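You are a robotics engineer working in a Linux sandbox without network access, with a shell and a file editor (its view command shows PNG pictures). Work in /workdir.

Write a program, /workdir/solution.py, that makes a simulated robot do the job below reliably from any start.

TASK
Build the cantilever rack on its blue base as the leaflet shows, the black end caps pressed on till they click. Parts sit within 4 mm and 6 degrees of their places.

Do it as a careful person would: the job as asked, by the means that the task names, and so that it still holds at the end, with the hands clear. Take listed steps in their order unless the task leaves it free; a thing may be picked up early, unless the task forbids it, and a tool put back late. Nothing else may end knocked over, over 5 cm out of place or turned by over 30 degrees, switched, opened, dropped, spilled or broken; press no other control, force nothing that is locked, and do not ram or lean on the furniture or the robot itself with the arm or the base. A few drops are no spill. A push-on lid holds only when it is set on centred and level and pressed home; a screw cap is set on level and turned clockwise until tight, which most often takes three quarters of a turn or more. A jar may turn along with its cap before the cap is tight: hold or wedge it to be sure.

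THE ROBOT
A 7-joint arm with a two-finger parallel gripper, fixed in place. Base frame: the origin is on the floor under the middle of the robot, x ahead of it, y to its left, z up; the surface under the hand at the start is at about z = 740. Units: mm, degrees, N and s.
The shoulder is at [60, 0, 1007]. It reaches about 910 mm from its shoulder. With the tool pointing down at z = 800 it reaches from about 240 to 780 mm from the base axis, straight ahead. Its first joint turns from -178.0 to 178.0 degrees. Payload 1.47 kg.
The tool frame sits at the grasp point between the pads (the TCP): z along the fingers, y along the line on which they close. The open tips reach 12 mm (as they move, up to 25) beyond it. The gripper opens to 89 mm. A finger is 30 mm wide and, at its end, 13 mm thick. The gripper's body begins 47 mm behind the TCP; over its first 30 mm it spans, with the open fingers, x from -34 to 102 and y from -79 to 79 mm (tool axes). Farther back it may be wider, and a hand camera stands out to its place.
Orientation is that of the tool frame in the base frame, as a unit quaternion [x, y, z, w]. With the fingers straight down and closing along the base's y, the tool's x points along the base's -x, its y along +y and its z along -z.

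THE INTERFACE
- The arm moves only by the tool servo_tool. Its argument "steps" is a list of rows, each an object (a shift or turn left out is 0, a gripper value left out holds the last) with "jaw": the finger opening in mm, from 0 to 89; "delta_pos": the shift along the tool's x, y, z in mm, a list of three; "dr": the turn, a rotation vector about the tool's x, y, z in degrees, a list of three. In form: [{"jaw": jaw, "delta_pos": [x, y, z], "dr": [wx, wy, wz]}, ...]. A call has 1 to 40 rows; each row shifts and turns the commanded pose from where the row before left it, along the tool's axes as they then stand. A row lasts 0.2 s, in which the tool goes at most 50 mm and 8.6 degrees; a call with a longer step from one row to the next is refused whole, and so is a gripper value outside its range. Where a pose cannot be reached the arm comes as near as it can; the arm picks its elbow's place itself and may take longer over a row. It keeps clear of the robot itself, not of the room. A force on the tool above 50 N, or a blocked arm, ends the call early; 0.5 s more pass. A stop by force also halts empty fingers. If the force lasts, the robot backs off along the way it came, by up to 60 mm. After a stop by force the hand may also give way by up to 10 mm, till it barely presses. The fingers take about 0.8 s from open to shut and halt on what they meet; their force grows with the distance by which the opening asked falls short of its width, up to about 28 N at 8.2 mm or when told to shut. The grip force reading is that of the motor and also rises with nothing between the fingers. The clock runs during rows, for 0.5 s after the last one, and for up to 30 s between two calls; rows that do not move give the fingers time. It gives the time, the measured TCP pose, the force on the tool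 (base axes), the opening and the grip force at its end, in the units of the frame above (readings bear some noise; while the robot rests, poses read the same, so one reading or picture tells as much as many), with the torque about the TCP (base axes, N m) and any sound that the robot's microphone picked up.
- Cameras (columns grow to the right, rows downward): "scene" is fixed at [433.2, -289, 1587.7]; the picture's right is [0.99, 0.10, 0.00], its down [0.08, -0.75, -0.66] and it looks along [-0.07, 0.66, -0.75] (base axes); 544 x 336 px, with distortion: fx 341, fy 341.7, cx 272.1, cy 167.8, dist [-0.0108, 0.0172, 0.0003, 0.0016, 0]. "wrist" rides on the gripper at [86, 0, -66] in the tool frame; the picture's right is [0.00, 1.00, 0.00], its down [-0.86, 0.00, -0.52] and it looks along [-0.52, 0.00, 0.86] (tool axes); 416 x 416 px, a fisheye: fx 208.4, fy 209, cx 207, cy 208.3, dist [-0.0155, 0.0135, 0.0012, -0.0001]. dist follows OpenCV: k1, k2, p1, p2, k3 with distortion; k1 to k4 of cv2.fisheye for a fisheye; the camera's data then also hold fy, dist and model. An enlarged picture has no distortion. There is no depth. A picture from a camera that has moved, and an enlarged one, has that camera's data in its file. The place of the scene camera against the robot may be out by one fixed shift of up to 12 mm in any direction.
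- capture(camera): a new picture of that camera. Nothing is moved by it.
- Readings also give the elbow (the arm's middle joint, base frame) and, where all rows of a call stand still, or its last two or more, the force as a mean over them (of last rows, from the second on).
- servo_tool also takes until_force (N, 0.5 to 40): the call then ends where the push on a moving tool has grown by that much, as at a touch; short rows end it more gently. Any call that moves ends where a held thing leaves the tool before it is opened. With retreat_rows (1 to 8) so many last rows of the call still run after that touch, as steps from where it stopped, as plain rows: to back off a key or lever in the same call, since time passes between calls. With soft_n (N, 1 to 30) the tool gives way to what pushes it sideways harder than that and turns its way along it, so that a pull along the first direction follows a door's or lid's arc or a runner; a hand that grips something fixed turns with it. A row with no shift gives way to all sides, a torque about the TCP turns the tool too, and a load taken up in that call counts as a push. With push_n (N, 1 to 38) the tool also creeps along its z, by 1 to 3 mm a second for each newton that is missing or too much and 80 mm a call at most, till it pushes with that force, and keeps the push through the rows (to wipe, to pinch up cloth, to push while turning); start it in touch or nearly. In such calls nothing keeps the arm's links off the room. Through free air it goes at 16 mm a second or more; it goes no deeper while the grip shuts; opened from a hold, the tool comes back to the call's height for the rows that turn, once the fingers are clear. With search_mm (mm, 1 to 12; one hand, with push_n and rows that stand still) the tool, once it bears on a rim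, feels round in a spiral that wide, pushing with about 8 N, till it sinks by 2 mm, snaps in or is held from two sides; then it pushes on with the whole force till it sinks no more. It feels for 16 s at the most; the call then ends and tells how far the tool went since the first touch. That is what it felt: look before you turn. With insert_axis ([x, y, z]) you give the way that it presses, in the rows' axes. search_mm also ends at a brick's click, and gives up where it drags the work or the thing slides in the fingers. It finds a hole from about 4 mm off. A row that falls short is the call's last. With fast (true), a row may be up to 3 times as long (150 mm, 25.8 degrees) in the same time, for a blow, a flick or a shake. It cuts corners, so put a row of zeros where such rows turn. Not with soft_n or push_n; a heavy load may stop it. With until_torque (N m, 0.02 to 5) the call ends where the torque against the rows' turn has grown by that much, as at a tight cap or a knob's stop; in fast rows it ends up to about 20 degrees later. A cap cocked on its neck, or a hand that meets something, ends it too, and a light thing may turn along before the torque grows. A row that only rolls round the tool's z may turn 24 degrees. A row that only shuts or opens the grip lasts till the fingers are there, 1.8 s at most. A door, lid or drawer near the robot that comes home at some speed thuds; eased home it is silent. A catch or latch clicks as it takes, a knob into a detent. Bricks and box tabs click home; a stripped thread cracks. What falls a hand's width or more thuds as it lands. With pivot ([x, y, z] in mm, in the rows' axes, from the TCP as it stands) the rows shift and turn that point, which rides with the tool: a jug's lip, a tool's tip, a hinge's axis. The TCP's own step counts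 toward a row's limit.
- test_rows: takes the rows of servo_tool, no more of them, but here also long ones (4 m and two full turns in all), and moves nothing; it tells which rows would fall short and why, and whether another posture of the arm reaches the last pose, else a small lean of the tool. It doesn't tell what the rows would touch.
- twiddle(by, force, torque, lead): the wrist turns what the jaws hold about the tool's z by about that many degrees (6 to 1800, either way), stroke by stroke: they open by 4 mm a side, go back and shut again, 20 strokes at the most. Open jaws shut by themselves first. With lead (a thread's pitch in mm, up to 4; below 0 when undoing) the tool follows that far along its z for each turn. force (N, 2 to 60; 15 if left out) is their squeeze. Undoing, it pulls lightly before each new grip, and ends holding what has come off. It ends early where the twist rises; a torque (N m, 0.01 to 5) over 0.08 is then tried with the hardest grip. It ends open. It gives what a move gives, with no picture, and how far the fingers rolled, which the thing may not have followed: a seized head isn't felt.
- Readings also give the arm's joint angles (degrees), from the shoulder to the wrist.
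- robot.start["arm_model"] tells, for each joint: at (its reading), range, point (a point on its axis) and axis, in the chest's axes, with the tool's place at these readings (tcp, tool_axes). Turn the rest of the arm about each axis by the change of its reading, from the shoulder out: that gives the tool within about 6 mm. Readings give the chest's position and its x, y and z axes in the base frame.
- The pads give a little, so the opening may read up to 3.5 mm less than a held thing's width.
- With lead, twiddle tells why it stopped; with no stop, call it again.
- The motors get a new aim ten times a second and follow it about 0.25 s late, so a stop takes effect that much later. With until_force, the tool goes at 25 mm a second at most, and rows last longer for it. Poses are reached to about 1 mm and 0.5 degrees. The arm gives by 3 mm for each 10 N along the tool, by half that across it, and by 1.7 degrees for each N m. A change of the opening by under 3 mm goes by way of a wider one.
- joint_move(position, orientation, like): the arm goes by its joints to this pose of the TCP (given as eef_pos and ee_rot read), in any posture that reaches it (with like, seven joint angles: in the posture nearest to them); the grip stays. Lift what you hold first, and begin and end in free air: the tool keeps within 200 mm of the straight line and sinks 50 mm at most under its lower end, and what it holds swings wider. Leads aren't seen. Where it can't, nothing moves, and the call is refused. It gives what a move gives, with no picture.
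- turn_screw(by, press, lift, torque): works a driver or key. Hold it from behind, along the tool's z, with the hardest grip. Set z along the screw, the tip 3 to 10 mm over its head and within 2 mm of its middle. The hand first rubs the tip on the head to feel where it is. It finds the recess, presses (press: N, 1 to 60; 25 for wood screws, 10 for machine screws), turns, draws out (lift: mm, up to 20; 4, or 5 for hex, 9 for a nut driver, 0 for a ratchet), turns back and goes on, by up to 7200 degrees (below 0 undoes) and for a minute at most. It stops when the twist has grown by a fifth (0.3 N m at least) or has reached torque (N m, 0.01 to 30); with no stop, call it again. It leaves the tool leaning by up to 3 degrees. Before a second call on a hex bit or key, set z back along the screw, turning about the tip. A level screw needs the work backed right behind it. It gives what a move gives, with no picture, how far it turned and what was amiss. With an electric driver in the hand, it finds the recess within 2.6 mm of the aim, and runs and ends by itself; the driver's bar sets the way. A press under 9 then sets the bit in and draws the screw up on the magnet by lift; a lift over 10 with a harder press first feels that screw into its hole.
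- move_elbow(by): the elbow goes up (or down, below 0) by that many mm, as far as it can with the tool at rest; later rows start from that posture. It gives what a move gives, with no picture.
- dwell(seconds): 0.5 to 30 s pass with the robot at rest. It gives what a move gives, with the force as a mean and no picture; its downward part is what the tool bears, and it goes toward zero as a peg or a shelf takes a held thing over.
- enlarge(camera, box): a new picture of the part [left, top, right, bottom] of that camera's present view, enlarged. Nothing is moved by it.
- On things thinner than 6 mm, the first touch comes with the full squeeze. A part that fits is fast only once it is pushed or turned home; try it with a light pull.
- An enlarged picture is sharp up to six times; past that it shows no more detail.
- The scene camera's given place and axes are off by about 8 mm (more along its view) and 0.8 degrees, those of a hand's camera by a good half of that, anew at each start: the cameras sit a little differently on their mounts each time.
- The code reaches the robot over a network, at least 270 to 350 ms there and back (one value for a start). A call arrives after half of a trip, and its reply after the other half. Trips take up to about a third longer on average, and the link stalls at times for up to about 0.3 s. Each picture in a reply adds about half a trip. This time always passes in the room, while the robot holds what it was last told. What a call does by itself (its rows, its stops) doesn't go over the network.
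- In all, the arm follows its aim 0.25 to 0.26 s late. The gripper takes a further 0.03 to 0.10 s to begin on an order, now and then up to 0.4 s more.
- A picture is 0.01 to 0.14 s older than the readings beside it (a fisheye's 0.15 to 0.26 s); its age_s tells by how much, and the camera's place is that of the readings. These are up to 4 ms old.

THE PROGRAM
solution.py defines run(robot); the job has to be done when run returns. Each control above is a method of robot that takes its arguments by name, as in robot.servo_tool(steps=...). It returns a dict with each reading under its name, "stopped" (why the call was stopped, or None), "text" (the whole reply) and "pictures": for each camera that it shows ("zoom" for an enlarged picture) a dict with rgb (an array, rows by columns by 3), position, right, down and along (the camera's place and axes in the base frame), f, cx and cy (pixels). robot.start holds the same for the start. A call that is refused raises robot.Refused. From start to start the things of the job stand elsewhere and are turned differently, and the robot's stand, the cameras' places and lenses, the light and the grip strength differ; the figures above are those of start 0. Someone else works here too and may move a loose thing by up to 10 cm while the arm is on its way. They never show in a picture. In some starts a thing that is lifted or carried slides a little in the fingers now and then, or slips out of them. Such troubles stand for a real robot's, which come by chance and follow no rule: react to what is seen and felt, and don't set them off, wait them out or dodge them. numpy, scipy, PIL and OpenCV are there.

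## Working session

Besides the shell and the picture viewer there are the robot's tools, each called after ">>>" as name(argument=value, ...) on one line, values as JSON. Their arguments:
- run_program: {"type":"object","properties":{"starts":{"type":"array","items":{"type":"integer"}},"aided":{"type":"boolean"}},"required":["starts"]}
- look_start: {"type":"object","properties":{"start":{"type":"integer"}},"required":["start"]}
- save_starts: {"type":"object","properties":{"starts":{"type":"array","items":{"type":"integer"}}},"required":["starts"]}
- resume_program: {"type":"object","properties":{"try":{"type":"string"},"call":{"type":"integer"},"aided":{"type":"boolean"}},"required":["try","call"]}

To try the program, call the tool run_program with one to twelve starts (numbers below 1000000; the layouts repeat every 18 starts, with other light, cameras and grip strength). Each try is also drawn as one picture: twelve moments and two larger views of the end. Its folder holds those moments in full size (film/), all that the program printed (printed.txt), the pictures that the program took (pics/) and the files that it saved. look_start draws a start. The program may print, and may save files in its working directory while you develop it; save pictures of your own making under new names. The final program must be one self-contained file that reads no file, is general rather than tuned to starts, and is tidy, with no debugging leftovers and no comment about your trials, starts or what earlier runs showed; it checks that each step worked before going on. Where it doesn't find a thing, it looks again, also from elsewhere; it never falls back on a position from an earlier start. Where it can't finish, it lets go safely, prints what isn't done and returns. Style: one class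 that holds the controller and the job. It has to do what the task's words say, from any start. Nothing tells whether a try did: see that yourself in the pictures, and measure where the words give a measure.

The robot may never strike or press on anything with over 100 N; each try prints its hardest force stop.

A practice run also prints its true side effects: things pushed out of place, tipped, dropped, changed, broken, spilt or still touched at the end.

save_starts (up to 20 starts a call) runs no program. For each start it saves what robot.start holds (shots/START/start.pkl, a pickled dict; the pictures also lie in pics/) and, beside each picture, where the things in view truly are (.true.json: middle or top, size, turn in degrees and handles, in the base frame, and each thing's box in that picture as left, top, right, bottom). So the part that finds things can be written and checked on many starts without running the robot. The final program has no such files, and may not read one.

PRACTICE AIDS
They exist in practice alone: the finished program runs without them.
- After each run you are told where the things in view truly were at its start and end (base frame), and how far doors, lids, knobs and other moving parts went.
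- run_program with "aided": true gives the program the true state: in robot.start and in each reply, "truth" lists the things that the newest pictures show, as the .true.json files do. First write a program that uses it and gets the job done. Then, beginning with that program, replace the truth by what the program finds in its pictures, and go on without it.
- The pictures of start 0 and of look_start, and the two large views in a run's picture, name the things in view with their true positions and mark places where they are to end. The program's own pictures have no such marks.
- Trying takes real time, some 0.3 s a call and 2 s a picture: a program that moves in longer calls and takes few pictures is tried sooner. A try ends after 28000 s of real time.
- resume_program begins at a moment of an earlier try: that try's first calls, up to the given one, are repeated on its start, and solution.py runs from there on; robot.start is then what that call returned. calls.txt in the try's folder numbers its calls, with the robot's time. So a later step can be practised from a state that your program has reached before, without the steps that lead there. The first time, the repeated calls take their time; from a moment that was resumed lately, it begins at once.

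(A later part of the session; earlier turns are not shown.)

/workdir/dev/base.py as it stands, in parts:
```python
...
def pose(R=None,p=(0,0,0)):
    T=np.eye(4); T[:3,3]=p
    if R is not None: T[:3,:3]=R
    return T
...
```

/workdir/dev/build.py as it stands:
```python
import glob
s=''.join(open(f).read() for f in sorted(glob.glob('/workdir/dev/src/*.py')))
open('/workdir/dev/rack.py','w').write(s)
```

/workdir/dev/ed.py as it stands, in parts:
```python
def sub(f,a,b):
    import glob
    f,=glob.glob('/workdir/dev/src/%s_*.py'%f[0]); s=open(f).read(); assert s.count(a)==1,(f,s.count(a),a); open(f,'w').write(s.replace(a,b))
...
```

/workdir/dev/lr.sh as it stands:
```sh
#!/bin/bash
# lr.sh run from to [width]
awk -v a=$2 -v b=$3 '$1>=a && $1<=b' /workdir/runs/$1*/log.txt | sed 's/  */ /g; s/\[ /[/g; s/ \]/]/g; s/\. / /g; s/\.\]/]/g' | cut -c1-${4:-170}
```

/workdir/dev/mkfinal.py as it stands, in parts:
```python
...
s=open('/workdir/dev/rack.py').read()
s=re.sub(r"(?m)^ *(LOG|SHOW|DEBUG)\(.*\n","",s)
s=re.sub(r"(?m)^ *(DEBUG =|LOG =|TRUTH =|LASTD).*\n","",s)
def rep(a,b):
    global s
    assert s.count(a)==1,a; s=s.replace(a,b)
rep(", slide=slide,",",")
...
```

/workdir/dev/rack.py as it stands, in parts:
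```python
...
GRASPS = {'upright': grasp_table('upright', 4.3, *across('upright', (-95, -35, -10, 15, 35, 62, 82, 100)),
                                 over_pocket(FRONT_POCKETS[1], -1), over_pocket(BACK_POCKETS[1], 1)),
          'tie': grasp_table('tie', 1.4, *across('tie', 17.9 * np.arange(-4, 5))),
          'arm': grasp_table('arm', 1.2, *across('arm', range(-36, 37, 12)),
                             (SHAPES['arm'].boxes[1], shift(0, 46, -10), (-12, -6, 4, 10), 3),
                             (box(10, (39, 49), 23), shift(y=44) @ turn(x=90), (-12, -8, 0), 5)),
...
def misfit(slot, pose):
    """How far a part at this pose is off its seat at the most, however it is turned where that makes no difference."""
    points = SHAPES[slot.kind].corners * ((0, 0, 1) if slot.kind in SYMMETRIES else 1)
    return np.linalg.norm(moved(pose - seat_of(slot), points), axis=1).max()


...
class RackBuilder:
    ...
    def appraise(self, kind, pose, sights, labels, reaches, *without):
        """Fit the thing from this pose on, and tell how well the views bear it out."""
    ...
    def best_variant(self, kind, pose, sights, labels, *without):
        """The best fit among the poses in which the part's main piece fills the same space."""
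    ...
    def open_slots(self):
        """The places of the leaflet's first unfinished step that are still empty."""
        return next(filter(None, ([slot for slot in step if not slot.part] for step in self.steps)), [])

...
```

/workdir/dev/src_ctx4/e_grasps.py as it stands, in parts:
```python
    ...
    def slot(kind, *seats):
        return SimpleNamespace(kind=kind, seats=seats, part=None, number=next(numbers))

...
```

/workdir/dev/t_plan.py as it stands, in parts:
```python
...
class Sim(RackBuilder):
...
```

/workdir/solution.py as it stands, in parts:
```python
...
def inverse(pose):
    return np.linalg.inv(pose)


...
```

```bash
cd /workdir/dev; cat src/k_job.py
```

```text
    # ------------------------------------------------------------ keeping track

    def is_gone(self, thing, views, least):
        """Whether so many of these views show the spot of a thing well, and most of those show it bare."""
        area, right, _ = self.coverage(thing.kind, thing.pose, self.sights(views, thing.kind, thing.pose, thing)).T
        well = area > 0.1 * SHAPES[thing.kind].area.sum()
        return well.sum() >= least and (right < 0.3 * area)[well].mean() > 0.5

    def is_astray(self, base, views):
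        """Whether these views show the spot of the base well, but not its outline there."""
        sights = self.sights(views, 'base', base.pose, base)
        well = self.coverage('base', base.pose, sights)[:, 0] > 0.06 * SHAPES['base'].area.sum()
        return well.sum() > 1 and self.fit('base', base.pose, sights, (3, 2), FLAT)[1] < 0.2

    def is_seated(self, thing, views):
        """Whether these views show a part of the rack at its seat."""
        kind, seat = thing.kind, seat_of(thing.slot)
        sights = self.sights(views, kind, thing.pose, thing)
        pose, share = self.fit(kind, thing.pose, sights, (4, 3, 2), rack_play(kind))
        area, right, _ = self.coverage(kind, pose, sights).T
        off = difference(seat, pose)
        LOG('seated', kind, off, round(share, 2), right / (area + 1), TRUTH(kind, pose))
        return share > SEATED[kind] and (right > 0.5 * area + 20).any() and np.linalg.norm(off[:3]) < 3.5

    @staticmethod
    def unseat(thing):
        LOG('UNSEAT', thing.kind)
        thing.slot.part = thing.slot = None

    def examine(self, thing):
        """Look closely at a part of the rack that bears no other; loosen it or strike it off if it is out of place."""
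        kind, spot = thing.kind, thing.pose[:3, 3]
        if any(bearer is thing.slot for other in self.rack() for bearer, _ in other.slot.seats):
            return
        self.empty_hand()
        views = self.look_round(spot, SHAPES[kind].reach + 35, 3, distances=(240, 320, 400), leans=(35, 50, 65))
        for bearer, _ in thing.slot.seats:
            self.measure_in_rack(bearer.part, views)
        seat = seat_of(thing.slot)
        sights = self.sights(views, kind, seat, thing)
        labels = self.unclaimed(views, SHAPES[kind].colours[0], thing)
        fits = [self.appraise(kind, seat @ shift(z=rise), sights, labels, (4, 3, 2), thing)
                for rise in np.arange(0, DEPTHS[kind] + 4, 5)]
        best = max(fits, key=lambda fit: fit.score)
        off = difference(seat, best.pose)
        LOG('examine', kind, off, round(best.share, 2), best.sound, TRUTH(kind, best.pose))
        if best.sound and best.share > max(SEATED[kind], 0.5):
            if off[2] > 3.5 or np.linalg.norm(off[:3]) > 6.5 or misfit(thing.slot, best.pose) > 9:
                thing.pose = best.pose
                self.unseat(thing)
        elif self.is_gone(thing, views, 2) if kind in SYMMETRIES else len(views) > 1 and best.share < 0.45:
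            self.forget(thing)

    def inspect(self, things):
        """Look the rack over, find it anew if it has been moved, and examine those of these parts that look amiss."""
        base, rack = self.steps[0][0].part, self.rack()
        views = self.look_round(base.pose[:3, 3] + 110 * UP, 260, 3, distances=(440, 520), leans=(36, 48))
        labels = self.unclaimed(views, BLUE, base)
        best, self.shaken, self.vetted = None, False, True
        for poses in ([base.pose], None):
            if not (best and best.sound and best.share > 0.6):
                fits = [self.appraise('base', pose, self.sights(views, 'base', pose, *rack), labels, (12, 8, 5, 3, 2))
                        for pose in poses or self.flat_poses(views, self.unclaimed(views, BLUE, *rack), 'base')]
                best = max(fits + [best] * bool(best), key=lambda fit: fit.score * fit.sound)
        LOG('inspect', difference(base.pose, best.pose), round(best.share, 2), best.sound, TRUTH('base', best.pose))
        change = np.linalg.norm(difference(base.pose, best.pose)) * best.sound
        if change > 1.5:
            base.pose = best.pose
            for thing in rack[1:]:
                thing.pose = seat_of(thing.slot)
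        for thing in rack[1:3]:
            self.measure_in_rack(thing, views)
        if change > 6:
            self.doubt_near(base.pose @ SHAPES['base'].boxes, 10)
            for thing in self.loose():
                thing.judged = False
        for thing in things[::-1]:
            if thing is not base and not self.is_seated(thing, views):
                self.examine(thing)

    def missing(self):
        return [kind for kind in PARTS if len(self.all_of(kind)) < SHAPES[kind].count]

    def shortfall(self):
        return sum(SHAPES[kind].count - len(self.all_of(kind)) for kind in PARTS)

    def update(self, views):
        """Strike off the parts that these views show to be gone, and find what is missing; gives the unclear spots.

        A holder counts as being where it was until it is found elsewhere.
        """
        gone = [thing for thing in self.loose(*PARTS, *HOLDERS) if self.is_gone(thing, views, 2)]
        self.things = [thing for thing in self.things if thing not in gone]
        self.find_holders(views)
        for slot in self.open_slots():
            if slot.kind in self.missing():
                self.find_in_place(views, slot)
        unclear = [(kind, spot) for heights in (np.arange(6, 62, 7), np.arange(66, 280, 10))
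                   for kind in self.missing() for spot in self.find(views, kind, heights)]
        self.find_holders(views)
        self.things += [thing for thing in gone if thing.kind in HOLDERS and not self.all_of(thing.kind)]
        self.adopt()
        return unclear

    def find_in_place(self, views, slot):
        """A part that slipped out over its place may have dropped into it."""
        kind, seat = slot.kind, seat_of(slot)
        labels = self.unclaimed(views, SHAPES[kind].colours[0])
        fit = self.appraise(kind, seat, self.sights(views, kind, seat), labels, (4, 3, 2))
        if fit.sound and fit.share > 0.5:
            self.add(kind, fit.pose)

    def adopt(self):
        """Count as fitted the loose parts that are seen to sit in the open places. A cap has to be heard."""
        for slot in self.open_slots():
            for thing in self.loose(slot.kind):
                if slot.kind != 'cap' and not slot.part and misfit(slot, thing.pose) < 3.5:
                    thing.slot, slot.part, thing.pose = slot, thing, seat_of(slot)

    def search(self, spot, reach=210):
        """Look round a spot where things may have changed, and find anew the loose part that was there."""
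        views = self.look_round(np.r_[spot[:2], TABLE_Z + max(30, (spot[2] - TABLE_Z) / 2)], reach, 3,
                                distances=(300 + reach / 2, 380 + reach / 2))
        stale = [thing for thing in self.loose() if np.linalg.norm(thing.pose[:3, 3] - spot) < 5 and len(views) > 1]
        self.things = [thing for thing in self.things if thing not in stale]
        self.follow_holders(views, spot, reach / 2)
        if self.is_astray(self.steps[0][0].part, views):
            self.inspect(self.rack())
        self.update(views)
        LOG('search', spot, self.missing())

    def look_everywhere(self):
        self.surveys += 1
        self.rejected = [spot for k, spot in enumerate(self.rejected)
                         if all(np.linalg.norm(spot - other) > 10 for other in self.rejected[:k])]
        self.take_stock(self.survey(self.overview(self.heading - 22, self.heading + 22), True))
        self.unfound = self.shortfall()

    def overview(self, *headings):
        """Wide pictures from high up, in these directions."""
        return [view for heading in sorted(headings, key=lambda angle: abs(angle - self.joints[0]))
                for view in self.look(np.r_[SHOULDER[:2], TABLE_Z] + 540 * turn(z=heading)[:3, 0], 900,
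                                      distances=(620, 660), leans=(6, 14, 22))]

    def patches(self, wide, everywhere):
        """The middles of a few patches that cover the table where the wide views show things, or everywhere."""
        painted = np.isin(np.arange(CLAIMED + 1), (BLUE, GREEN, ORANGE, YELLOW, BLACK, WOOD))
        busy = self.likelihood(wide, self.unclaimed(wide, GREY), painted, *self.over_table([12]))[..., 0] > 0.3
        cells = self.table.cells
        usable = (self.table.inset > 22) & (radius(cells) < 860)
        for leaflet in self.all_of('leaflet'):
            usable &= box_distance(cells.reshape(-1, 3), leaflet.pose @ LEAFLET_BACK).min(1).reshape(usable.shape) > 25
        todo = np.float32(usable * (busy + 0.02 * everywhere))
        middles = []
        while len(middles) < 10 and todo.sum() > 3:
            i, j = np.unravel_index((cv2.GaussianBlur(todo, (0, 0), 85 / CELL) * usable).argmax(), todo.shape)
            covered = np.linalg.norm(cells - cells[i, j], axis=2) < 175
            if todo[covered].sum() < 3:
                break
            middles.append(cells[i, j])
            todo[covered] = 0
        return middles

    def survey(self, wide, everywhere):
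        """Picture the table patch by patch, from three sides each."""
        way = np.sign(self.heading - self.joints[0] + 0.01)
        return [view for middle in sorted(self.patches(wide, everywhere), key=lambda middle: way * azimuth(middle))
                for view in self.look_round(middle + 30 * UP, 215, 3, distances=(420, 480))]

    def take_stock(self, views):
        """Find what is missing in these views, and look more closely at the spots that they leave unclear."""
        visited = []
        for kind, spot in self.update(views):
            fresh = all(np.linalg.norm((spot - other)[:2]) > 70 for other in visited)
            if fresh and kind in self.missing() and len(visited) < 5:
                visited.append(spot)
                self.search(spot, 150)
        LOG('stock', self.missing(), [(t.kind, t.pose[:3, 3].round(), TRUTH(t.kind, t.pose)) for t in self.all_of('cap')])

    def view_leaflet(self, views):
        """Find the leaflet in these views, and picture it from there until more views no longer change its place."""
        more, before = [], np.zeros(3)
        for _ in range(3):
            for leaflet in self.find_leaflet(views + more):
                middle = moved(leaflet.pose, SHAPES['leaflet'].centre[None])[0]
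                if np.linalg.norm(middle - before) < 50:
                    return more
                more += self.look_round(middle, 330, 2, distances=(420, 500), leans=(36, 48))
                before = middle
        return more

    def explore(self):
        """Find the table and all that stands on it, keeping above everything until that is done."""
        self.glide(shift(z=max(1120 - self.tool[2, 3], 10)) @ self.tool)
        wide = self.overview(self.heading)
        self.map_table(wide)
        wide += self.overview(self.heading - 22, self.heading + 22)
        self.map_table(wide)
        views, base = [], None
        while not base:
            if len(views) > 45:
                raise Stuck('the base is not in sight')
            views += self.survey(wide, bool(views))
            views += self.view_leaflet(wide + views)
            base = self.place_base(views)
        for roll in (90, -90):
            views += self.look(base.pose[:3, 3], 150, views[-1:], distances=(380, 460), rolls=(roll,))
        base.pose = self.calibrate(base.pose, views, (6, 4, 3, 2, 2))
        base.slot, self.steps[0][0].part = self.steps[0][0], base
        LOG('mount', difference(CAMERA, self.mount), TRUTH('base', base.pose))
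        self.map_table(wide + views)
        self.take_stock(views)
        if self.shortfall():
            self.look_everywhere()
        self.reserved = np.zeros((0, 4, 4))

    # ------------------------------------------------------------ the job

    def open_slots(self):
        """The places of the leaflet's first unfinished step that are still empty."""
        return next(filter(None, ([slot for slot in step if not slot.part] for step in self.steps)), [])

    def plan_ahead(self, kind, sources, goals):
        """A plan that will still be good when the rack has grown up to its last part of this kind."""
        slots = [slot for step in self.steps for slot in step]
        last = max(k for k, slot in enumerate(slots) if slot.kind == kind)
        reserved = self.reserved
        self.reserved = np.concatenate([reserved] + [seat_of(slot) @ SHAPES[slot.kind].boxes
                                                     for slot in slots[:last + 1] if not slot.part])
        move = self.plan(kind, sources, [], goals)
        self.reserved = reserved
        return move

    def is_cut_off(self, thing):
        """Whether a part would be hard to take once the rack has grown, or would topple when its neighbour is taken."""
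        thing.judged = True
        if sum(np.linalg.norm(spot - thing.pose[:3, 3]) < 30 for spot in self.parked) > 1:
            return False
        if thing.kind == 'pin' and abs(thing.pose[2, 3] - TABLE_Z - 19) < 3 and abs(thing.pose[2, 2]) > 0.95:
            if set(self.loose_near(thing.pose @ SHAPES['pin'].boxes, 6, thing)) - set(self.loose('pin', 'cap')):
                return True
        things, stations = self.things, self.stations(thing.kind)
        self.things = [other for other in things if other is thing or other not in self.loose()]
        move = self.plan_ahead(thing.kind, self.sources(thing, False), stations)
        self.things = things
        return not move or move.cost > 20

    def blocker(self, boxes, planner):
        """The loose part near these boxes that has to go, along with any nearer ones, before there is a plan."""
        things = self.things
        gaps = {other: clearance((other.pose @ SHAPES[other.kind].boxes)[None], boxes, 300)[0]
                - 100 * (other.kind == 'upright')
                for other in self.loose() if not other.stays and other not in self.errands}
        try:
            for other in sorted(gaps, key=gaps.get)[:5]:
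                self.things = [thing for thing in self.things if thing is not other]
                if gaps[other] < 80 and planner():
                    return other
            return None
        finally:
            self.things = things

    def run_errand(self, thing):
        """Make a move towards having this part lie in the open: take it, make room for it, push it or drag it."""
        self.foreseen = []
        for planner, act in ((self.plan_aside, self.take), (self.plan_shove, self.shove), (self.plan_push, self.take),
                             (self.plan_drag, self.take)):
            move = planner(thing)
            SHOW(move if act == self.take else None)
            if move:
                return act(move)
            other = self.blocker(thing.pose @ SHAPES[thing.kind].boxes, lambda: planner(thing))
            if other:
                return self.errands.append(other)
        thing.stays = True
        return self.errands.pop()

    def fetch(self, slots):
        """Make a move towards having a part for one of these places in the hand, and tell whether there was one."""
        kind = slots[0].kind
        things = self.loose(kind)

        def planner():
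            self.foreseen = self.stations(kind)
            return self.plan_from(self.loose(kind), self.foreseen, self.goals(slots))

        move = planner()
        SHOW(move)
        if move:
            self.take(move)
            return True
        errand = next((thing for thing in things if not thing.stays), None)
        if things and not errand:
            errand = self.blocker(np.concatenate([seat_of(slot) @ SHAPES[kind].boxes for slot in slots]), planner)
        if errand:
            self.errands.append(errand)
        elif self.surveys < 6:
            self.things = [thing for thing in self.things if thing not in self.loose()]
            self.look_everywhere()
        else:
            return False
        return True

    def advance(self):
        """Make the next move of the job, and tell whether there was one."""
        slots = self.open_slots()
        self.errands = [thing for thing in self.errands if thing in self.things and not thing.slot]
        for thing in self.loose():
            if not (thing.judged or self.held or self.doubts or self.errands) and self.is_cut_off(thing):
                LOG('errand', thing.kind, thing.pose[:3, 3])
                self.errands.append(thing)
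        kind = slots[0].kind if slots else None
        self.unfound = min(self.unfound, self.shortfall())
        if self.shaken:
            self.inspect(self.rack())
        elif self.held:
            wanted = self.held.kind == kind and not self.held.unsure
            move = wanted and self.plan(kind, [], self.stations(kind) + self.foreseen, self.goals(slots))
            SHOW(move)
            if not move:
                self.put_away()
            elif move.site.slot:
                self.fit_in(move)
            else:
                self.set_down(move)
        elif self.doubts:
            self.search(self.doubts.pop())
        elif self.shortfall() > self.unfound and self.surveys < 4:
            self.look_everywhere()
        elif not slots:
            self.inspect(self.rack())
            return bool(self.open_slots())
        elif self.errands:
            self.run_errand(self.errands[-1])
        else:
            return self.fetch(slots)
        return True

    def build(self):
        troubles = 0
        for _ in range(250):
            try:
                if troubles > 25 or not self.advance():
                    break
            except (Stuck, self.robot.Refused) as trouble:
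                LOG('STUCK', trouble)
                troubles += 1
        LOG('END', [slot.kind for slot in self.open_slots()])

    def finish(self):
        """Set down what is still held, and take the hand up and away."""
        for step in (self.empty_hand, lambda: self.overview(self.joints[0])):
            try:
                step()
            except (Stuck, self.robot.Refused) as trouble:
                print(f'Trouble: {trouble}.')

    def run(self):
        try:
            self.explore()
            self.build()
        except (Stuck, self.robot.Refused) as trouble:
            print(f'Trouble: {trouble}.')
        self.finish()
        left = [slot.kind for step in self.steps[1:] for slot in step if not slot.part]
        print(f"Not done. Still to be fitted: {', '.join(left)}." if left else 'The rack is built.')


def run(robot):
    RackBuilder(robot).run()
```

```bash
cd /workdir/dev; sed -n 1,60p src/j_act.py; sed -n 150,420p src/j_act.py
```

```text
    # ------------------------------------------------------------ measuring

    @staticmethod
    def outline_of(thing, margin):
        """Points round a thing that a picture of it has to take in."""
        return (moved(thing.pose, SHAPES[thing.kind].edge[::5])[:, None] + margin * CORNERS).reshape(-1, 3)

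    def confirm(self, thing, views):
        """Fit a loose part anew to these close views, and tell whether each of them shows it there."""
        kind = thing.kind
        sights = self.sights(views, kind, thing.pose, thing)
        labels = self.unclaimed(views, SHAPES[kind].colours[0], thing)
        pose = self.appraise(kind, thing.pose, sights, labels, (6, 4), thing).pose
        if any(misfit(slot, pose) < 15 for slot in self.open_slots() if slot.kind == kind):
            best = self.appraise(kind, pose, sights, labels, (4, 3, 2), thing)
        else:
            best = self.best_variant(kind, pose, sights, labels, thing)
        pose = best.pose
        standing = kind in ('upright', 'pin') and abs(pose[2, 2]) > 0.995
        lying = kind == 'pin' and abs(pose[2, 2]) < 0.1 and abs(pose[2, 3] - TABLE_Z - 7) < 3.5
        if standing or lying:
            axis = unit(pose[:3, 2] * (UP if standing else 1 - UP))
            place = shift(*pose[:2, 3], pose[2, 3] if standing else TABLE_Z + 7)
            pose = place @ turn(*np.degrees(np.cross(pose[:3, 2], axis))) @ frame(pose[:3, :3])
            holds = firmness((3, 3, 3 if standing else 0.1, 0.01, 0.01, 5), inverse(pose) @ place)
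            pose = self.fit(kind, pose, sights, (3, 2, 1.5), holds)[0]
        if kind == 'pin':
            pose = pose @ turn(z=-difference(thing.pose, pose)[5])
        area, right, _ = self.coverage(kind, pose, sights, labels).T
        LOG('confirm', kind, difference(thing.pose, pose), round(best.share, 2), right / (area + 1), TRUTH(kind, pose))
        again = any(np.linalg.norm(spot - pose[:3, 3]) < 8 for spot in self.rejected)
        strict = 0.6 if again else 1
        plain = kind == 'cap' or (kind == 'pin' and (right > 0.85 * area).all())
        pale = (right < 0.55 * strict * area - 20).sum()
        if best.share < (0.15 if plain else 0.45) * strict or pale > (again and best.share > 0.5 and len(area) > 1):
            self.rejected.append(thing.pose[:3, 3])
            return False
        thing.pose = pose
        return True

    def refine_near(self, spot, views, *without):
        """Correct the poses of what lies close to a spot, where these views show it well."""
        self.follow_holders(views, spot, 70)
        for thing in self.loose_near(shift(*spot)[None], 55, *without):
            sights = self.sights(views, thing.kind, thing.pose, thing)
            pose, share = self.fit(thing.kind, thing.pose, sights, (4, 3, 2), firmness((1, 1, 1, 1, 1, 1)))
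            if share > 0.6 and len(sights) > 1:
                thing.pose = pose

    def grip_evidence(self, view):
        """The maps by which a picture of the held part is judged, and lines of sight to its patch in that picture."""
        form, eye = SHAPES[self.held.kind], view.tool @ self.mount
        colour, boxes = form.colours[0], self.scenery(self.held)[0]
        votes = np.float32(VOTES[colour])
        votes[[OTHER, WOOD, BLACK]] = -0.2, -0.2, 1 if colour == BLACK else -0.1
        votes = votes[view.label]
        votes[outline_mask(view, eye, view.hand[:-2], 0) & (view.label == BLACK)] = 0 if colour == BLACK else -0.3
        points = moved(view.tool @ self.firm_grip, form.inside)
        before = ray_hits(eye[:3, 3], points, boxes) < np.linalg.norm(points - eye[:3, 3], axis=1)[:, None] - 25
        for left in (3, 2, 1, 0):
            error = (tool - self.tool)[:3] @ np.r_[point, 1]
            twist = difference(self.tool, tool)[3:]
            if (np.linalg.norm(error) < 1.2 - 0.15 * left and np.abs(twist).max() < 0.7 - 0.12 * left) or not left:
                break
            self.glide(shift(*0.75 * error) @ self.tool @ shift(*point) @ turn(*0.75 * twist) @ shift(*-point))
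        LOG('trim', 3 - left, error, twist)

    def take(self, move):
        """Look at the part from two sides and pick it up; or only note where it is, if it isn't as it was."""
        site, thing = move.site, move.site.thing
        before, tool = thing.pose, site.pose @ move.grasp
        thing.tries += 0.25
        self.set_jaw(self.opening(tool, move.width + site.askew, thing) if move.width > 0 else 0)
        views = self.look(before[:3, 3], SHAPES[thing.kind].reach + 20, [Record(tool=standoff(tool))],
                          distances=(230, 300, 380), leans=(28, 40), near=move.joints)
        if self.is_gone(thing, views, 1):
            return self.forget(thing)
        self.go(standoff(tool), move.joints)
        views.append(self.photograph(self.outline_of(thing, 15)))
        if not self.confirm(thing, views):
            return self.forget(thing)
        change = difference(before, thing.pose)
        site.pose = thing.pose @ inverse(before) @ site.pose
        tool = site.pose @ move.grasp
        self.refine_near(tool[:3, 3], views, thing)
        cramped = np.isinf(self.access([site], move.grasp[None], np.array([move.width]))[0][0])
        if np.linalg.norm(change[:3]) > 5 or np.linalg.norm(change[3:]) > 8 or (cramped and thing.tries % 1 < 0.5):
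            return None
        if self.arm_space(solve_joints(tool[None], self.joints[None])[0], 15)[0] < 6:
            return self.barred.append(move.joints)
        return self.grasp(thing, tool, move) if move.width > 0 else self.push(thing, tool, site)

    def push(self, thing, tool, site):
        """Set the shut fingertips behind a part or on it, and move it along the table."""
        stroke = site.way[1]
        self.pushes += 1
        if not self.glide(tool @ shift(z=-40), tool, until_force=6)['stopped']:
            if site.dragged and self.glide(shift(z=-14) @ tool, pace=2, until_force=3)['stopped']:
                self.glide(shift(z=-1.5) @ self.tool)
                LOG('pressed', (self.tool - tool)[:3, 3], self.reading['force'])
            self.glide(shift(*stroke) @ self.tool, pace=5, until_force=8 + 8 * site.dragged)
            LOG('pushed', (self.tool - tool)[:3, 3], self.reading['force'], self.reading['stopped'])
        thing.pose = shift(*(self.tool - tool)[:2, 3]) @ thing.pose
        back = 8 * UP if site.dragged else -3 * unit(stroke)
        self.glide(shift(*back) @ self.tool, shift(*back + 60 * UP) @ self.tool, pace=15)
        self.forget(thing)

    def shove(self, move):
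        """Set the shut fingertips against the base, shove the rack along the table and find it anew."""
        base, tool = self.steps[0][0].part, move.tool
        self.shoves += 1
        self.set_jaw(0)
        self.go(standoff(tool), move.joints)
        if not self.glide(tool @ shift(z=-40), tool, until_force=6)['stopped']:
            self.glide(shift(*move.stroke) @ tool, pace=3, until_force=20)
            LOG('shoved', (self.tool - tool)[:3, 3], self.reading['force'])
            self.move_in_rack(base, shift(*0.6 * (self.tool - tool)[:2, 3]) @ base.pose)
            self.glide(tool, pace=10)
        self.glide(tool @ shift(z=-40), standoff(tool), pace=20)
        self.inspect([])

    def grasp(self, thing, tool, move):
        """Go in to a part, shut the fingers on it and lift it."""
        thing.tries += 1
        self.failed[thing.kind].append(inverse(thing.pose) @ tool)
        self.doubt_near(np.r_[thing.pose @ SHAPES[thing.kind].boxes, tool @ fingers(move.width + PLAY)], 3, thing)
        try:
            self.glide(tool @ shift(z=-40), tool, until_force=8)
            if np.linalg.norm(difference(self.tool, tool)[:3]) > 5:
                self.doubts.append(self.tool[:3, 3].copy())
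                raise Stuck(f'the fingers met something on their way to the {thing.kind}')
            self.trim(tool, np.zeros(3))
            miss = difference(self.tool, tool)
            gap = self.set_jaw(0)['finger_gap']
            LOG('took', miss, gap, self.reading['gripper_force'])
            if gap < 3:
                self.rejected.append(thing.pose[:3, 3])
                self.forget(thing)
            if gap < 3 or not (move.site.anyhow or -3.5 < gap - move.width < 2 + move.site.askew):
                raise Stuck(f'the fingers shut at {gap:.0f} mm on the {thing.kind}')
            thing.askew = move.site.anyhow or gap > move.width + 2.5
            self.held, self.width = thing, gap if thing.askew else move.width
            self.grip = self.firm_grip = shift(miss[0], 0, miss[2]) @ turn(y=miss[4]) @ inverse(move.grasp)
            if self.glide(shift(*move.site.way[1]) @ self.tool, until_force=16)['stopped']:
                self.glide(tool, until_force=8)
                raise Stuck(f'the {thing.kind} is caught')
        except Stuck:
            self.let_go(move.width + move.site.askew, thing)
            raise
        thing.tries, self.vetted = 0, False
        self.glide(shift(*move.site.way[1]) @ self.tool, until_force=16)
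        for _ in range(4):
            has_slid = self.measure_grip()[1]
            sunk = TABLE_Z + 70 - moved(thing.pose, SHAPES[thing.kind].corners)[:, 2].min()
            if not has_slid or thing.kind != 'upright' or sunk < 20:
                break
            self.glide(shift(z=sunk) @ self.tool, until_force=16)

    def let_go(self, width, thing):
        """Open the fingers, unless they are empty, and draw the hand back."""
        self.held = None
        if self.reading['finger_gap'] > 3:
            self.set_jaw(self.opening(self.tool, width, thing))
        self.glide(self.tool @ shift(z=-40), standoff(self.tool), pace=20)

    def set_down(self, move):
        """Stand or lay the held part on the table."""
        thing, pose = self.held, move.site.pose
        self.go(shift(z=60) @ pose @ inverse(self.grip), move.joints)
        if self.measure_grip()[1]:
            return
        tool = pose @ inverse(self.grip)
        if not self.glide(shift(z=25) @ tool, pace=20, until_force=10)['stopped']:
            self.glide(shift(z=-5 - 25 * thing.unsure) @ tool, pace=3, until_force=3)
        LOG('down', difference(pose, thing.pose), self.reading['force'])
        if thing.pose[2, 3] > pose[2, 3] + 12 and not thing.unsure and len(self.uneven) < 4:
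            self.uneven.append(pose @ SHAPES[thing.kind].boxes)
            self.foreseen = []
            self.glide(shift(z=60) @ tool, pace=20)
            raise Stuck(f'the {thing.kind} met something above the table')
        thing.pose, thing.tries, thing.stays = shift(*(thing.pose - pose)[:2, 3]) @ pose, 0, True
        self.errands = [errand for errand in self.errands if errand is not thing]
        self.parked.append(thing.pose[:3, 3])
        self.let_go(self.width, thing)
        if move.site.cost >= DROP or thing.unsure:
            self.forget(thing)

    def put_away(self):
        """Set the held part down in a way in which it rests well, or else as it is held; if need be, right here."""
        thing = self.held
        for count in (5, 15):
            sites = self.stations(thing.kind, count) + self.drops(thing, count)
            move = self.plan_ahead(thing.kind, [], sites) or self.plan(thing.kind, [], [], sites)
            if move:
                return self.set_down(move)
        self.glide(shift(z=TABLE_Z - self.tool[2, 3]) @ self.tool, pace=5, until_force=3)
        self.let_go(self.width, thing)
        return self.forget(thing)

    def empty_hand(self):
        for _ in range(5):
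            if self.held:
                self.put_away()

    def fit_in(self, move):
        """Feed the held part into its place, or draw it back if it doesn't go home."""
        thing, slot = self.held, move.site.slot
        kind, same = thing.kind, inverse(seat_of(slot)) @ move.site.pose
        bearers = [bearer.part for bearer, _ in slot.seats]
        slot.misses += 1
        self.go(shift(*move.site.way[0]) @ move.site.pose @ inverse(self.grip), move.joints)
        view, has_slid = self.measure_grip(moved(move.site.pose, SHAPES[kind].corners))
        if has_slid or thing.unsure:
            slot.misses -= 1
            return
        seen = [self.measure_in_rack(bearer, [view]) for bearer in bearers]
        if not any(seen) and not self.vetted and (kind != 'cap' or slot.misses > 1):
            self.inspect(bearers)
            return
        seat = seat_of(slot) @ same
        tools = [shift(*offset) @ seat @ inverse(self.grip) for offset in way_in(kind, seat)]
        self.check(self.glide(*tools[:2], pace=12))
        self.trim(tools[1], moved(self.grip @ inverse(same), np.array([TIPS[kind]]))[0])
        if not self.feed(seat):
            thing.tries += 1
            self.glide(tools[1], pace=6, until_force=20)
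            self.glide(*tools[1::-1], pace=12)
            self.measure_grip()
            self.inspect(bearers)
            raise Stuck(f'the {kind} did not go home')
        thing.slot, slot.part, thing.pose, slot.misses = slot, thing, seat @ inverse(same), 0
        self.failed[kind].clear()
        self.let_go(self.width, thing)
        if 'pop' in self.heard.split('snap')[-1]:
            self.unseat(thing)
        elif not self.is_seated(thing, [self.photograph(self.outline_of(thing, 20))]):
            self.examine(thing)

    def feed(self, seat):
        """Push the held part from the mouth of its place to its seat, feeling for the way where it catches.

        Arms and ties feel with less force, as their hooks lever them round between the pads.
        """
        kind, down = self.held.kind, -seat[:3, 2]
        axis = (down @ self.tool[:3, :3]).tolist()

        def short():
            return moved(inverse(seat) @ self.held.pose - np.eye(4), SHAPES[kind].corners)[:, 2].max()

        self.heard = ''
        slack = 4.5 if kind == 'upright' else 2
        for force in (7, 12, 18):
            reply = self.glide(shift(*down * (short() + 11)) @ self.tool, pace=4, until_force=force)
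            LOG('in', difference(seat, self.held.pose), self.reading['force'], str(reply['stopped'])[:18], self.heard)
            before = short()
            if before > slack and reply['stopped'] and 'snap' not in self.heard:
                at_mouth = before > DEPTHS[kind] - 6
                push = 12 if kind not in ('arm', 'tie') else 4 if at_mouth else 7
                self.call('servo_tool', steps=[{}] * 3, push_n=push, search_mm=4 if at_mouth else 2, insert_axis=axis)
                LOG('felt', difference(seat, self.held.pose), self.reading['force'], str(self.reading['stopped'])[:70], self.heard)
            if kind == 'cap' and 'snap' in self.heard:
                return True
            if not reply['stopped'] or short() < -7:
                return False
            if kind != 'cap' and short() < slack:
                return True
            if short() > max(before - 3, 4.5):
                return kind == 'upright' and short() < 20
        return kind != 'cap' and short() < 3.5
```

```bash
cd /workdir/dev; ./lr.sh 045_start630 190 235 | cut -c1-220 | head -60
```

```text
192 417s confirm tie [-0.5 -0 1.9 0.7 -0.3 -0.1] 0.87 [1 0.9] T[1.1 -0.5 2] tilt 1/2
194 419s trim 1 [0.3 -0.6 0.3] [0.1 0.1 0.3]
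195 420s took [-0.6 0.4 -0.3 0.1 0.1 0.3] 15.0 22.1
199 426s grip tie [-0.4 0.5 1.4 0.6] 0.67 0.71 0.78 T[-0.2 1.3 -2.2] tilt 1/2 G[-36 -1 36]
199 427s plan tie 3.1 [316 421 817] [36 0 33] [-0 0 -1] [55 12 -0 123 0 45 103] 
204 435s grip tie SLID [-0.8 0.5 2.4 3.5] 0.52 0.76 0.86 T[-0.5 0.2 -0.8] tilt 4/4 G[-35 0 39]
204 437s plan down 18.2 [498 102 840] [38 1 36] [-0.1 0 -1] [-18 49 0 88 53 114 -147] 
211 450s grip tie [-0.1 -0.1 -0.4 0.7] 0.69 0.70 0.86 T[-0.8 1.7 -0.5] tilt 90/90 G[-35 -1 39]
213 453s down [-0.5 -0.8 -0.4 0.1 -0.3 0.1] [-0.2 -1.4 0.5]
215 456s plan tie 12.9 [499 103 840] [36 0 34] [0 0 -1] [-18 52 0 87 55 117 -147] 
228 466s confirm tie [1.6 0.4 -1.5 0.9 0.3 0] 0.92 [0.9 0.9] T[0.6 0.9 1.6] tilt 90/90
230 469s trim 1 [-0 0.9 0.1] [-0 -0.1 -0.1]
231 469s took [0.1 0.4 0.8 -0 -0.1 -0.1] 15.2 22.1
235 474s grip tie SLID [-3 0.5 -0.1 2.1] 0.51 0.74 0.86 T[-0.7 1.6 2] tilt 92/90 G[-37 -1 34]
235 476s plan down 17.5 [498 102 840] [39 0 34] [-0 0 -1] [-18 50 0 87 54 116 -147] 
```

```bash
cd /workdir/dev; ./lr.sh 045_start630 236 420 | grep -E "plan|grip" | cut -c1-130 | head -40; grep -n "def plan(" -A75 src/i_plan.py; grep -n "def stations" -A40 src/i_plan.py
```

```text
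238 480s grip tie [0.2 0 0.4 0.7] 0.74 0.76 0.85 T[-0.9 1.2 2] tilt 90/88 G[-37 -1 33]
242 484s plan tie 16.9 [498 103 840] [36 0 34] [0 0 -1] [-18 52 0 87 55 117 -147] 
264 501s grip tie SLID [-3 0.5 -0.7 1.5] 0.50 0.72 0.88 T[-1.1 0.9 1.6] tilt 91/90 G[-37 -0 32]
264 503s plan down 18.3 [498 102 840] [39 1 33] [-0 0 -1] [-18 50 0 88 54 116 -147] 
267 508s grip tie [0 0 0 0] 0.74 0.74 0.83 T[-1.3 1.2 1.4] tilt 90/89 G[-37 -1 33]
271 516s plan tie 20.9 [499 102 840] [36 0 34] [0 0 -1] [-18 52 0 87 55 117 -147] 
292 535s grip tie SLID [-2.7 0.5 -1.2 1.7] 0.57 0.76 0.88 T[-0.7 1.7 0.9] tilt 91/90 G[-38 -1 33]
292 536s plan down 18.3 [498 102 840] [39 0 33] [-0 0 -1] [-18 50 0 88 54 116 -147] 
295 539s grip tie [0.3 -0 0 0.6] 0.71 0.72 0.86 T[-0.6 1.5 0.6] tilt 90/89 G[-38 -1 33]
299 546s plan tie 19.5 [498 103 840] [11 0 19] [-0.7 0 -0.7] [-7 24 -0 111 38 76 38] 
319 563s grip tie [-0.3 0.6 -0.9 -0.1] 0.61 0.68 0.78 T[-1 0.2 -0.8] tilt 90/90 G[-5 0 23]
319 565s plan down 16.6 [498 102 840] [12 -0 19] [-0.7 0 -0.7] [-7 24 -0 111 38 76 38] 
322 569s grip tie [-0.7 0.5 -1 -0.1] 0.60 0.69 0.90 T[-1.4 0.3 -0.5] tilt 90/90 G[-4 0 22]
326 575s plan tie 22.5 [499 102 840] [11 -6 13] [-0.7 0.7 -0] [16 44 0 76 -7 105 -9] 
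341 590s grip tie [0.8 0.5 -1.1 -0.7] 0.79 0.85 0.91 T[-1.3 0.6 -1] tilt 90/90 G[5 -13 13]
341 591s plan down 16.5 [498 102 840] [11 -6 13] [-0.7 0.7 0] [16 44 0 77 -7 104 -9] 
344 595s grip tie [0.4 0.5 -0.5 -0.4] 0.69 0.75 0.91 T[-1 0.1 -0.6] tilt 90/90 G[4 -13 12]
348 602s plan tie 19.6 [497 102 840] [61 0 13] [-1 0 -0] [11 1 0 127 0 52 76] 
365 615s grip tie [-0.3 0.7 0.3 -0.1] 0.80 0.85 0.77 T[-0.3 -0.1 -1.5] tilt 90/90 G[-12 0 63]
365 618s plan down 15.9 [498 102 840] [62 -1 13] [-1 0 0] [12 2 0 126 -0 52 76] 
368 623s grip tie [0.1 0.7 -1.2 0] 0.77 0.85 0.75 T[0.2 -0.3 -0.9] tilt 90/90 G[-13 1 63]
372 629s plan tie 19.7 [499 104 840] [64 0 15] [-1 0 -0.3] [5 5 -0 122 16 60 -119] 
388 643s grip tie [0.7 0.8 -0.5 0.1] 0.72 0.84 0.88 T[-0.4 1.2 -0.9] tilt 90/90 G[-1 -1 67]
388 644s plan down 16.0 [498 102 840] [65 1 16] [-1 -0 -0.3] [5 5 -0 122 16 60 -120] 
391 648s grip tie [1.7 0.6 -1.3 -0.1] 0.72 0.88 0.87 T[-1.1 1.3 -1.6] tilt 90/90 G[-0 -1 68]
395 654s plan tie 20.0 [499 102 840] [-25 0 19] [-0.7 0 -0.7] [-6 28 -0 112 39 73 36] 
414 670s grip tie [0.1 0.6 -0.7 -1.5] 0.47 0.59 0.74 T[-0.1 0.1 -1.4] tilt 90/90 G[-31 0 -4]
414 673s plan down 16.6 [498 102 840] [-26 -0 19] [-0.7 0 -0.7] [-6 28 -0 112 39 73 35] 
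417 678s grip tie [0.1 0.6 -0.2 -2.2] 0.44 0.51 0.74 T[0.1 -1 -1.2] tilt 90/89 G[-31 1 -4]
153:    def plan(self, kind, sources, stations, goals):
154-        """The first move of the cheapest chain that brings a part from the hand or from a source to a goal.
155-
156-        A link of the chain is a site and a grasp. Links start with a guessed cost, and those on the most
157-        promising chains are worked out until a whole chain is known.
158-        """
159-        if not goals or not (sources or self.held):
160-            return None
161-        table = GRASPS[kind]
162-        if self.held:
163-            table = [np.concatenate([column, [row]])
164-                     for column, row in zip(table, (inverse(self.grip), self.width, 0, 0 * UP, 0 * UP))]
165-        grasps, widths = table[:2]
166-        sites = sources + stations + goals
167-        start, via, end = np.split(np.arange(len(sites)), np.cumsum([len(sources), len(stations)]))
168-        basic = self.basic_costs(sites, *table)
169-        for row, site in zip(basic, sources):
170-            for failed in self.failed[kind]:
171-                row += 4 * ((np.abs(site.pose @ grasps - site.thing.pose @ failed) @ (30, 30, 30, 1)).max(1) < 20)
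172-        if self.held and self.held.tries > 1:
173-            basic[end, -1] += 10 * self.held.tries
174-        cost, known, joints = basic + 2.5, np.zeros(basic.shape, bool), {}
175-        while True:
176-            taken = np.r_[np.full(len(grasps) - 1, np.inf), 0] if self.held else cost[start].min(0)
177-            before, after = [taken], [cost[end].min(0)]
178-            for reach in (before, after) * 3:
179-                rest = (cost[via] + reach[-1]).min(1, keepdims=True) + 3
180-                reach.append(np.minimum(reach[-1], (cost[via] + rest).min(0, initial=np.inf)))
181-            through = cost.copy()
182-            through[start] += after[-1]
183-            through[end] += before[-1]
184-            through[via] += 3 + np.minimum(before[-1] + (cost[via] + after[-1]).min(1, keepdims=True),
185-                                           after[-1] + (cost[via] + before[-1]).min(1, keepdims=True))
186-            total = (before[-1] + after[0]).min()
187-            if np.isinf(total):
188-                return None
189-            if not (~known & (through < total + 1e-6)).any():
190-                break
191-            order = np.argsort(np.where(known, np.inf, through), axis=None)[:250 + known.sum() // 4]
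192-            i, j = np.unravel_index(order[(~known & np.isfinite(through)).ravel()[order]], cost.shape)
193-            price, posture = self.access([sites[k] for k in i], grasps[j], widths[j])
194-            cost[i, j], known[i, j] = basic[i, j] + price, True
195-            joints.update(zip(zip(i, j), posture))
196-        if self.held:
197-            j = len(grasps) - 1
198-            i = np.r_[via, end][through[np.r_[via, end], j].argmin()]
199-        else:
200-            i, j = np.unravel_index(through[start].argmin(), cost[start].shape)
201-        return Record(site=sites[i], grasp=grasps[j], width=widths[j], joints=joints[i, j], cost=total)
202-
203-    def plan_from(self, things, stations, goals):
204-        """A plan for one of these loose parts; an awkward one only if there is no other."""
205-        for awkward in (False, True) if things else ():
206-            move = self.plan(things[0].kind, [site for thing in things for site in self.sources(thing, awkward)],
207-                             stations, goals)
208-            if move:
209-                return move
210-        return None
211-
212-    def plan_aside(self, thing):
213-        """A plan for taking a part to a free spot."""
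214-        return self.plan_from([thing], [], self.stations(thing.kind) + self.drops(thing)) or self.plan_snatch(thing)
215-
216-    def tracks(self, thing):
217-        """The strokes by which a part can be pushed freely towards the open, each with its gain in room."""
218-        form, pose = SHAPES[thing.kind], thing.pose
219-        middle, solid = moved(pose, form.centre[None])[0], self.obstacles(thing)
220-        least = min(clearance((shift(z=3) @ pose @ form.boxes)[None], solid, 0)[0], 0) - 1
221-        tracks = []
222-        for heading in range(0, 360, 10):
223-            strokes = np.arange(10, 91, 10)[:, None] * turn(z=heading)[:3, 0]
224-            free = clearance(displaced(pose[None], strokes[None] + 3 * UP)[0][:, None] @ form.boxes, solid, 0) > least
225-            free &= self.inset(middle + strokes) > min(self.inset(middle) - 2, 45)
226-            free &= radius(middle + strokes) < max(radius(middle) + 10, 760)
227-            strokes = strokes[:free.cumprod().sum()][2::3]
228-            room = self.roominess(np.vstack([middle, middle + strokes]), form.reach, thing)
72:    def stations(self, kind, count=5, rests=None):
73-        """Sites at which a part can be set down: the roomiest few spots for each way to rest and each heading."""
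74-        form, grid = SHAPES[kind], self.table.cells[::2, ::2]
75-        spots, solid = grid.reshape(-1, 3), np.concatenate([self.obstacles()] + self.uneven)
76-        merit = self.roominess(spots, min(form.reach, 70))
77-        room = np.minimum(box_distance(spots, solid).min(1), self.inset(spots) - 20)
78-        room, sites = np.float32(np.where(radius(spots) < 820, room, 0)).reshape(grid.shape[:2]), []
79-        for (rest, cost), heading in product(rests or RESTS[kind], range(0, 360, 30)):
80-            pose = turn(z=self.heading + heading + 7 * self.surveys) @ rest
81-            pose[2, 3] -= moved(pose, form.vertices)[:, 2].min()
82-            footprint = np.zeros((25, 25), np.uint8)
83-            footprint[tuple(np.rint(moved(pose, form.edge)[:, :2] / (2 * CELL) + 12).astype(int).T)] = 1
84-            cramp = np.maximum(25 - cv2.erode(room, footprint).ravel(), 0)
85-            lack = np.where(cramp < 17, (merit.max() - merit) / 20, np.inf)
86-            for _ in range(count):
87-                k = np.argmin(lack + cramp / 5)
88-                if np.isfinite(lack[k]):
89-                    sites.append(self.site(shift(*spots[k]) @ pose, cost + min(lack[k], 4) + cramp[k] / 5))
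90-                lack[np.linalg.norm(spots - spots[k], axis=1) < 100] = np.inf
91-        return [site for site in sites if clearance((site.pose @ form.boxes)[None], solid, 8)[0] > 7]
92-
93-    def drops(self, thing, count=5):
94-        """Sites at which a part can be let go just as it is turned now, on the table or a little above it."""
95-        return [self.site(shift(z=z) @ site.pose, site.cost + DROP + z / 2)
96-                for site in self.stations(thing.kind, count, [(frame(thing.pose[:3, :3]), 0)]) for z in (0, 6, 14)]
97-
98-    def access(self, sites, grasps, widths):
99-        """What it costs to have the hand at each site with its grasp and width, and the arm's posture there."""
100-        tools = np.array([site.pose for site in sites]) @ grasps
101-        gaps = np.minimum(widths + PLAY + [site.askew for site in sites], WIDE_OPEN)
102-        sizes, which = np.unique(np.c_[gaps, gaps - widths], axis=0, return_inverse=True)
103-        hands = np.array([fingers(gap, stroke) for gap, stroke in sizes])[which]
104-        cost, joints = np.zeros(len(sites)), np.zeros((len(sites), 7))
105-        ways = np.array([site.way for site in sites])
106-        back = standoff(tools)[:, :3, 3] - tools[:, :3, 3]
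107-        inward = -40 * tools[:, :3, 2]
108-        path = displaced(tools, np.stack([ways[:, 2], ways[:, 1] / 2, ways[:, 1], ways[:, :2].mean(1), ways[:, 0],
109-                                          inward / 2, inward, back], axis=1))
110-        in_hand = (grasps == inverse(self.grip)).all((1, 2)) if self.held else np.zeros(len(sites), bool)
111-        for thing in dict.fromkeys(site.thing for site in sites):
112-            solid = self.solids(thing)
```

```bash
cd /workdir/dev; cat > /tmp/e.py <<'EOF'
from ed import *
sub('j', """        if any(misfit(slot, pose) < 15 for slot in self.open_slots() if slot.kind == kind):
            best = self.appraise(kind, pose, sights, labels, (4, 3, 2), thing)
        else:
            best = self.best_variant(kind, pose, sights, labels, thing)
""", """        best = self.appraise(kind, pose, sights, labels, (4, 3, 2), thing)
        if all(misfit(slot, pose) >= 15 for slot in self.open_slots() if slot.kind == kind):
            variant = self.best_variant(kind, pose, sights, labels, thing)
            as_set_down = kind == 'tie' and thing.stays and variant.score < 1.1 * best.score
            best = best if as_set_down else variant
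""")
sub('i', """        for row, site in zip(basic, sources):
            for failed in self.failed[kind]:
                row += 4 * ((np.abs(site.pose @ grasps - site.thing.pose @ failed) @ (30, 30, 30, 1)).max(1) < 20)
""", """        tabled = len(GRASPS[kind][0])
        for row, site in zip(basic[:, :tabled], sources + stations):
            for failed in self.failed[kind]:
                apart = site.pose @ grasps[:tabled] - (site.thing or site).pose @ failed
                row += 4 * ((np.abs(apart) @ (30, 30, 30, 1)).max(1) < 20)
""")
EOF
PYTHONPATH=. python3 /tmp/e.py; grep -n "def site" -A14 src/i_plan.py; grep -n "class Record" -A8 src/*.py; sed -n 1,60p t_plan.py
```

```text
12:    def site(pose, cost=0.0, way=WAY_DOWN, thing=None, slot=None, askew=0.0, anyhow=False, dragged=False):
13-        """A pose at which a part is taken or left, its way there, and how much wider than usual the fingers open."""
14-        return Record(pose=pose, cost=cost, way=way, thing=thing, slot=slot,
15-                      askew=askew, anyhow=anyhow, dragged=dragged)
16-
17-    def is_clear(self, kind, pose, way, least, *without):
18-        """Whether a part has room on its way to this pose."""
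19-        shifts = np.vstack([np.linspace(a, b, 5)[:-1] for a, b in zip(way, way[1:])])
20-        bodies = displaced(pose[None], shifts[None])[0][:, None] @ SHAPES[kind].boxes
21-        return clearance(bodies, self.obstacles(*without), least + 1).min() > least
22-
23-    def sources(self, thing, awkward):
24-        """The sites at which a part can be taken as it lies and lifted straight up.
25-
26-        The awkward ones are lifted aslant, or have the hand askew, so that the closing fingers turn the part.
src/e_grasps.py:83:class Record(SimpleNamespace):
src/e_grasps.py-84-    """Named values that are equal only to themselves."""
src/e_grasps.py-85-    __eq__, __ne__, __hash__ = object.__eq__, object.__ne__, object.__hash__
src/e_grasps.py-86-
src/e_grasps.py-87-
src/e_grasps.py-88-def empty_slot(kind, *seats):
src/e_grasps.py-89-    return Record(kind=kind, seats=seats, part=None, misses=0)
src/e_grasps.py-90-
src/e_grasps.py-91-
from gt import *
import os
class Sim(RackBuilder):
    def take(s,m):
        if m.width<0:
            t=m.site.thing; s.out.append('PUSH %s %s by %s [%.0f] %s'%(t.kind,t.pose[:2,3].round(),m.site.way[1][:2].round(),m.cost,desc(m))); t.pose=s.lowered(t.kind,shift(*m.site.way[1])@t.pose,t); s.pushes+=1; t.judged=t.stays=False; s.errands=[e for e in s.errands if e is not t]; return
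        s.held=m.site.thing; s.grip=inverse(m.grasp); s.width=m.width; s.held.pose=m.site.pose
        s.out.append('%s%s%s[%.0f] %s'%('*' if s.held in s.errands else '',s.held.kind[:3],' ASKEW' if m.site.askew else '',m.cost,desc(m)))
    def set_down(s,m):
        t=s.held; s.held=None; t.pose=m.site.pose; t.stays=True; s.errands=[e for e in s.errands if e is not t]; s.out[-1]+=' %s%s |'%(desc(m),' DROP'*int(m.site.cost>=DROP)); s.n+=1
    def fit_in(s,m):
        t=s.held; s.held=None; t.slot=m.site.slot; t.slot.part=t; t.pose=seat_of(t.slot); s.out[-1]+=' '+desc(m)
    def inspect(s,*a): return True
    def look_everywhere(s): 1/0
    def shove(s,thing,move):
        s.out.append('NUDGE %s %s'%(thing.kind,(move.pose-thing.pose)[:2,3].round())); thing.pose=move.pose; thing.tries+=1
def tabled(s,cls=Sim):
    b=cls(Fake()); th,b.mount,_=pickle.load(open(f'/workdir/dev/gt/{s}.pkl','rb'))
    b.table=pickle.load(open(f'/workdir/dev/gt/table{s}.pkl','rb')); b.reserved=np.zeros((0,4,4)); b.heading=azimuth(b.table.top[:3,3])
    for k,p in th:
        if k=='cap': p=levelled(p)@shift(z=9.5)
        b.add(k,p)
    B=b.all_of('base')[0]; B.slot=b.steps[0][0]; B.slot.part=B; b.out=[]; b.n=0; b.surveys=9
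    return b
def desc(m):
    T=m.site.pose@m.grasp
    return '%d°'%np.degrees(np.arccos(-T[2,2]))
def sim(s):
    b=tabled(s); t0=time.time(); rack.LOG=lambda *a:0; b.t0=t0; adv=b.advance; b.advance=lambda:time.time()-t0<100 and adv(); b.build(); pickle.dump({k:v for k,v in b.__dict__.items() if k not in ('robot','advance')},open(f'/tmp/end{s%18}.pkl','wb')); left=b.open_slots()
    print('L%d %.0fs regrasps %d '%(s%18,time.time()-t0,b.n),'; '.join(o for o in b.out if VERB or 'PUSH' in o or 'ASKEW' in o or o[0]=='*' or float(o.split('[')[1].split(']')[0])>LIM),
          'FAIL %s %s'%(left[0].kind,[t.pose[:3,3].astype(int).tolist() for t in b.loose(left[0].kind)]) if left else '',flush=True)
VERB=os.environ.get('V'); LIM=float(os.environ.get('LIM',22))
if __name__=='__main__':
    from multiprocessing import Pool
    with Pool(int(os.environ.get('J',2))) as p: p.map(sim,list(map(int,sys.argv[1:])),1)
```

```bash
cd /workdir/dev; export OMP_NUM_THREADS=1 OPENBLAS_NUM_THREADS=1; cat > /tmp/t2.py <<'EOF'
import sys; sys.path.insert(0,'/workdir/dev')
import t_plan
from t_plan import *
old=Sim.take
def take(s,m):
    if m.width>0: s.failed[m.site.thing.kind].append(inverse(m.site.thing.pose)@m.site.pose@m.grasp)
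    old(s,m)
Sim.take=take
of=Sim.fit_in
def fi(s,m):
    k=s.held.kind; of(s,m); s.failed[k].clear()
Sim.fit_in=fi
from multiprocessing import Pool
with Pool(4) as p: p.map(sim,[36,45,46,49],1)
EOF
time LIM=25 timeout 110 python3 /tmp/t2.py 2>&1 | cut -c1-300; python3 mkfinal.py /workdir/solution.py; wc -l /workdir/solution.py; grep -n "LOG\|DEBUG\|SHOW\|TRUTH\|truth" /workdir/solution.py | head
```

```text
L10 52s regrasps 2   
L13 53s regrasps 6  *tie[4] 0° 0° |; tie[28] 45° 45° | 
L9 59s regrasps 6   
multiprocessing.pool.RemoteTraceback: 
"""
Traceback (most recent call last):
  File "/workdir/dev/t_plan.py", line 29, in sim
    b=tabled(s); t0=time.time(); rack.LOG=lambda *a:0; b.t0=t0; adv=b.advance; b.advance=lambda:time.time()-t0<100 and adv(); b.build(); pickle.dump({k:v for k,v in b.__dict__.items() if k not in ('robot','advance')},open(f'/tmp/end{s%18}.pkl','wb')); left=b.open_slots()
  File "/workdir/dev/t_plan.py", line 18, in tabled
    b=cls(Fake()); th,b.mount,_=pickle.load(open(f'/workdir/dev/gt/{s}.pkl','rb'))
                                            ~~~~^^^^^^^^^^^^^^^^^^^^^^^^^^^^^^^^^
FileNotFoundError: [Errno 2] No such file or directory: '/workdir/dev/gt/36.pkl'
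"""

The above exception was the direct cause of the following exception:

Traceback (most recent call last):
  File "/tmp/t2.py", line 14, in <module>
    with Pool(4) as p: p.map(sim,[36,45,46,49],1)
                       ~~~~~^^^^^^^^^^^^^^^^^^^^^
FileNotFoundError: [Errno 2] No such file or directory: '/workdir/dev/gt/36.pkl'
unused local sweep score
unused local sweep score
2579 lines
2579 /workdir/solution.py
676:SHOWN = {'upright': 0.25, 'tie': 0.3, 'arm': 0.5, 'pin': 0, 'cap': 0}
1979:            if (near.size > 5 and near.share > enough) or (kind != 'upright' and near.share >= SHOWN[kind]):
1981:        if best.share < SHOWN[kind] or (kind != 'cap' and (near.merit < 0.42 or best.filled < 0.85 < len(rays) / 100)):
1990:        self.held.unsure = self.held.askew or (best.share < SHOWN[kind] and not borne_out)
real	1m0.218s
user	1m44.132s
sys	0m7.498s
```

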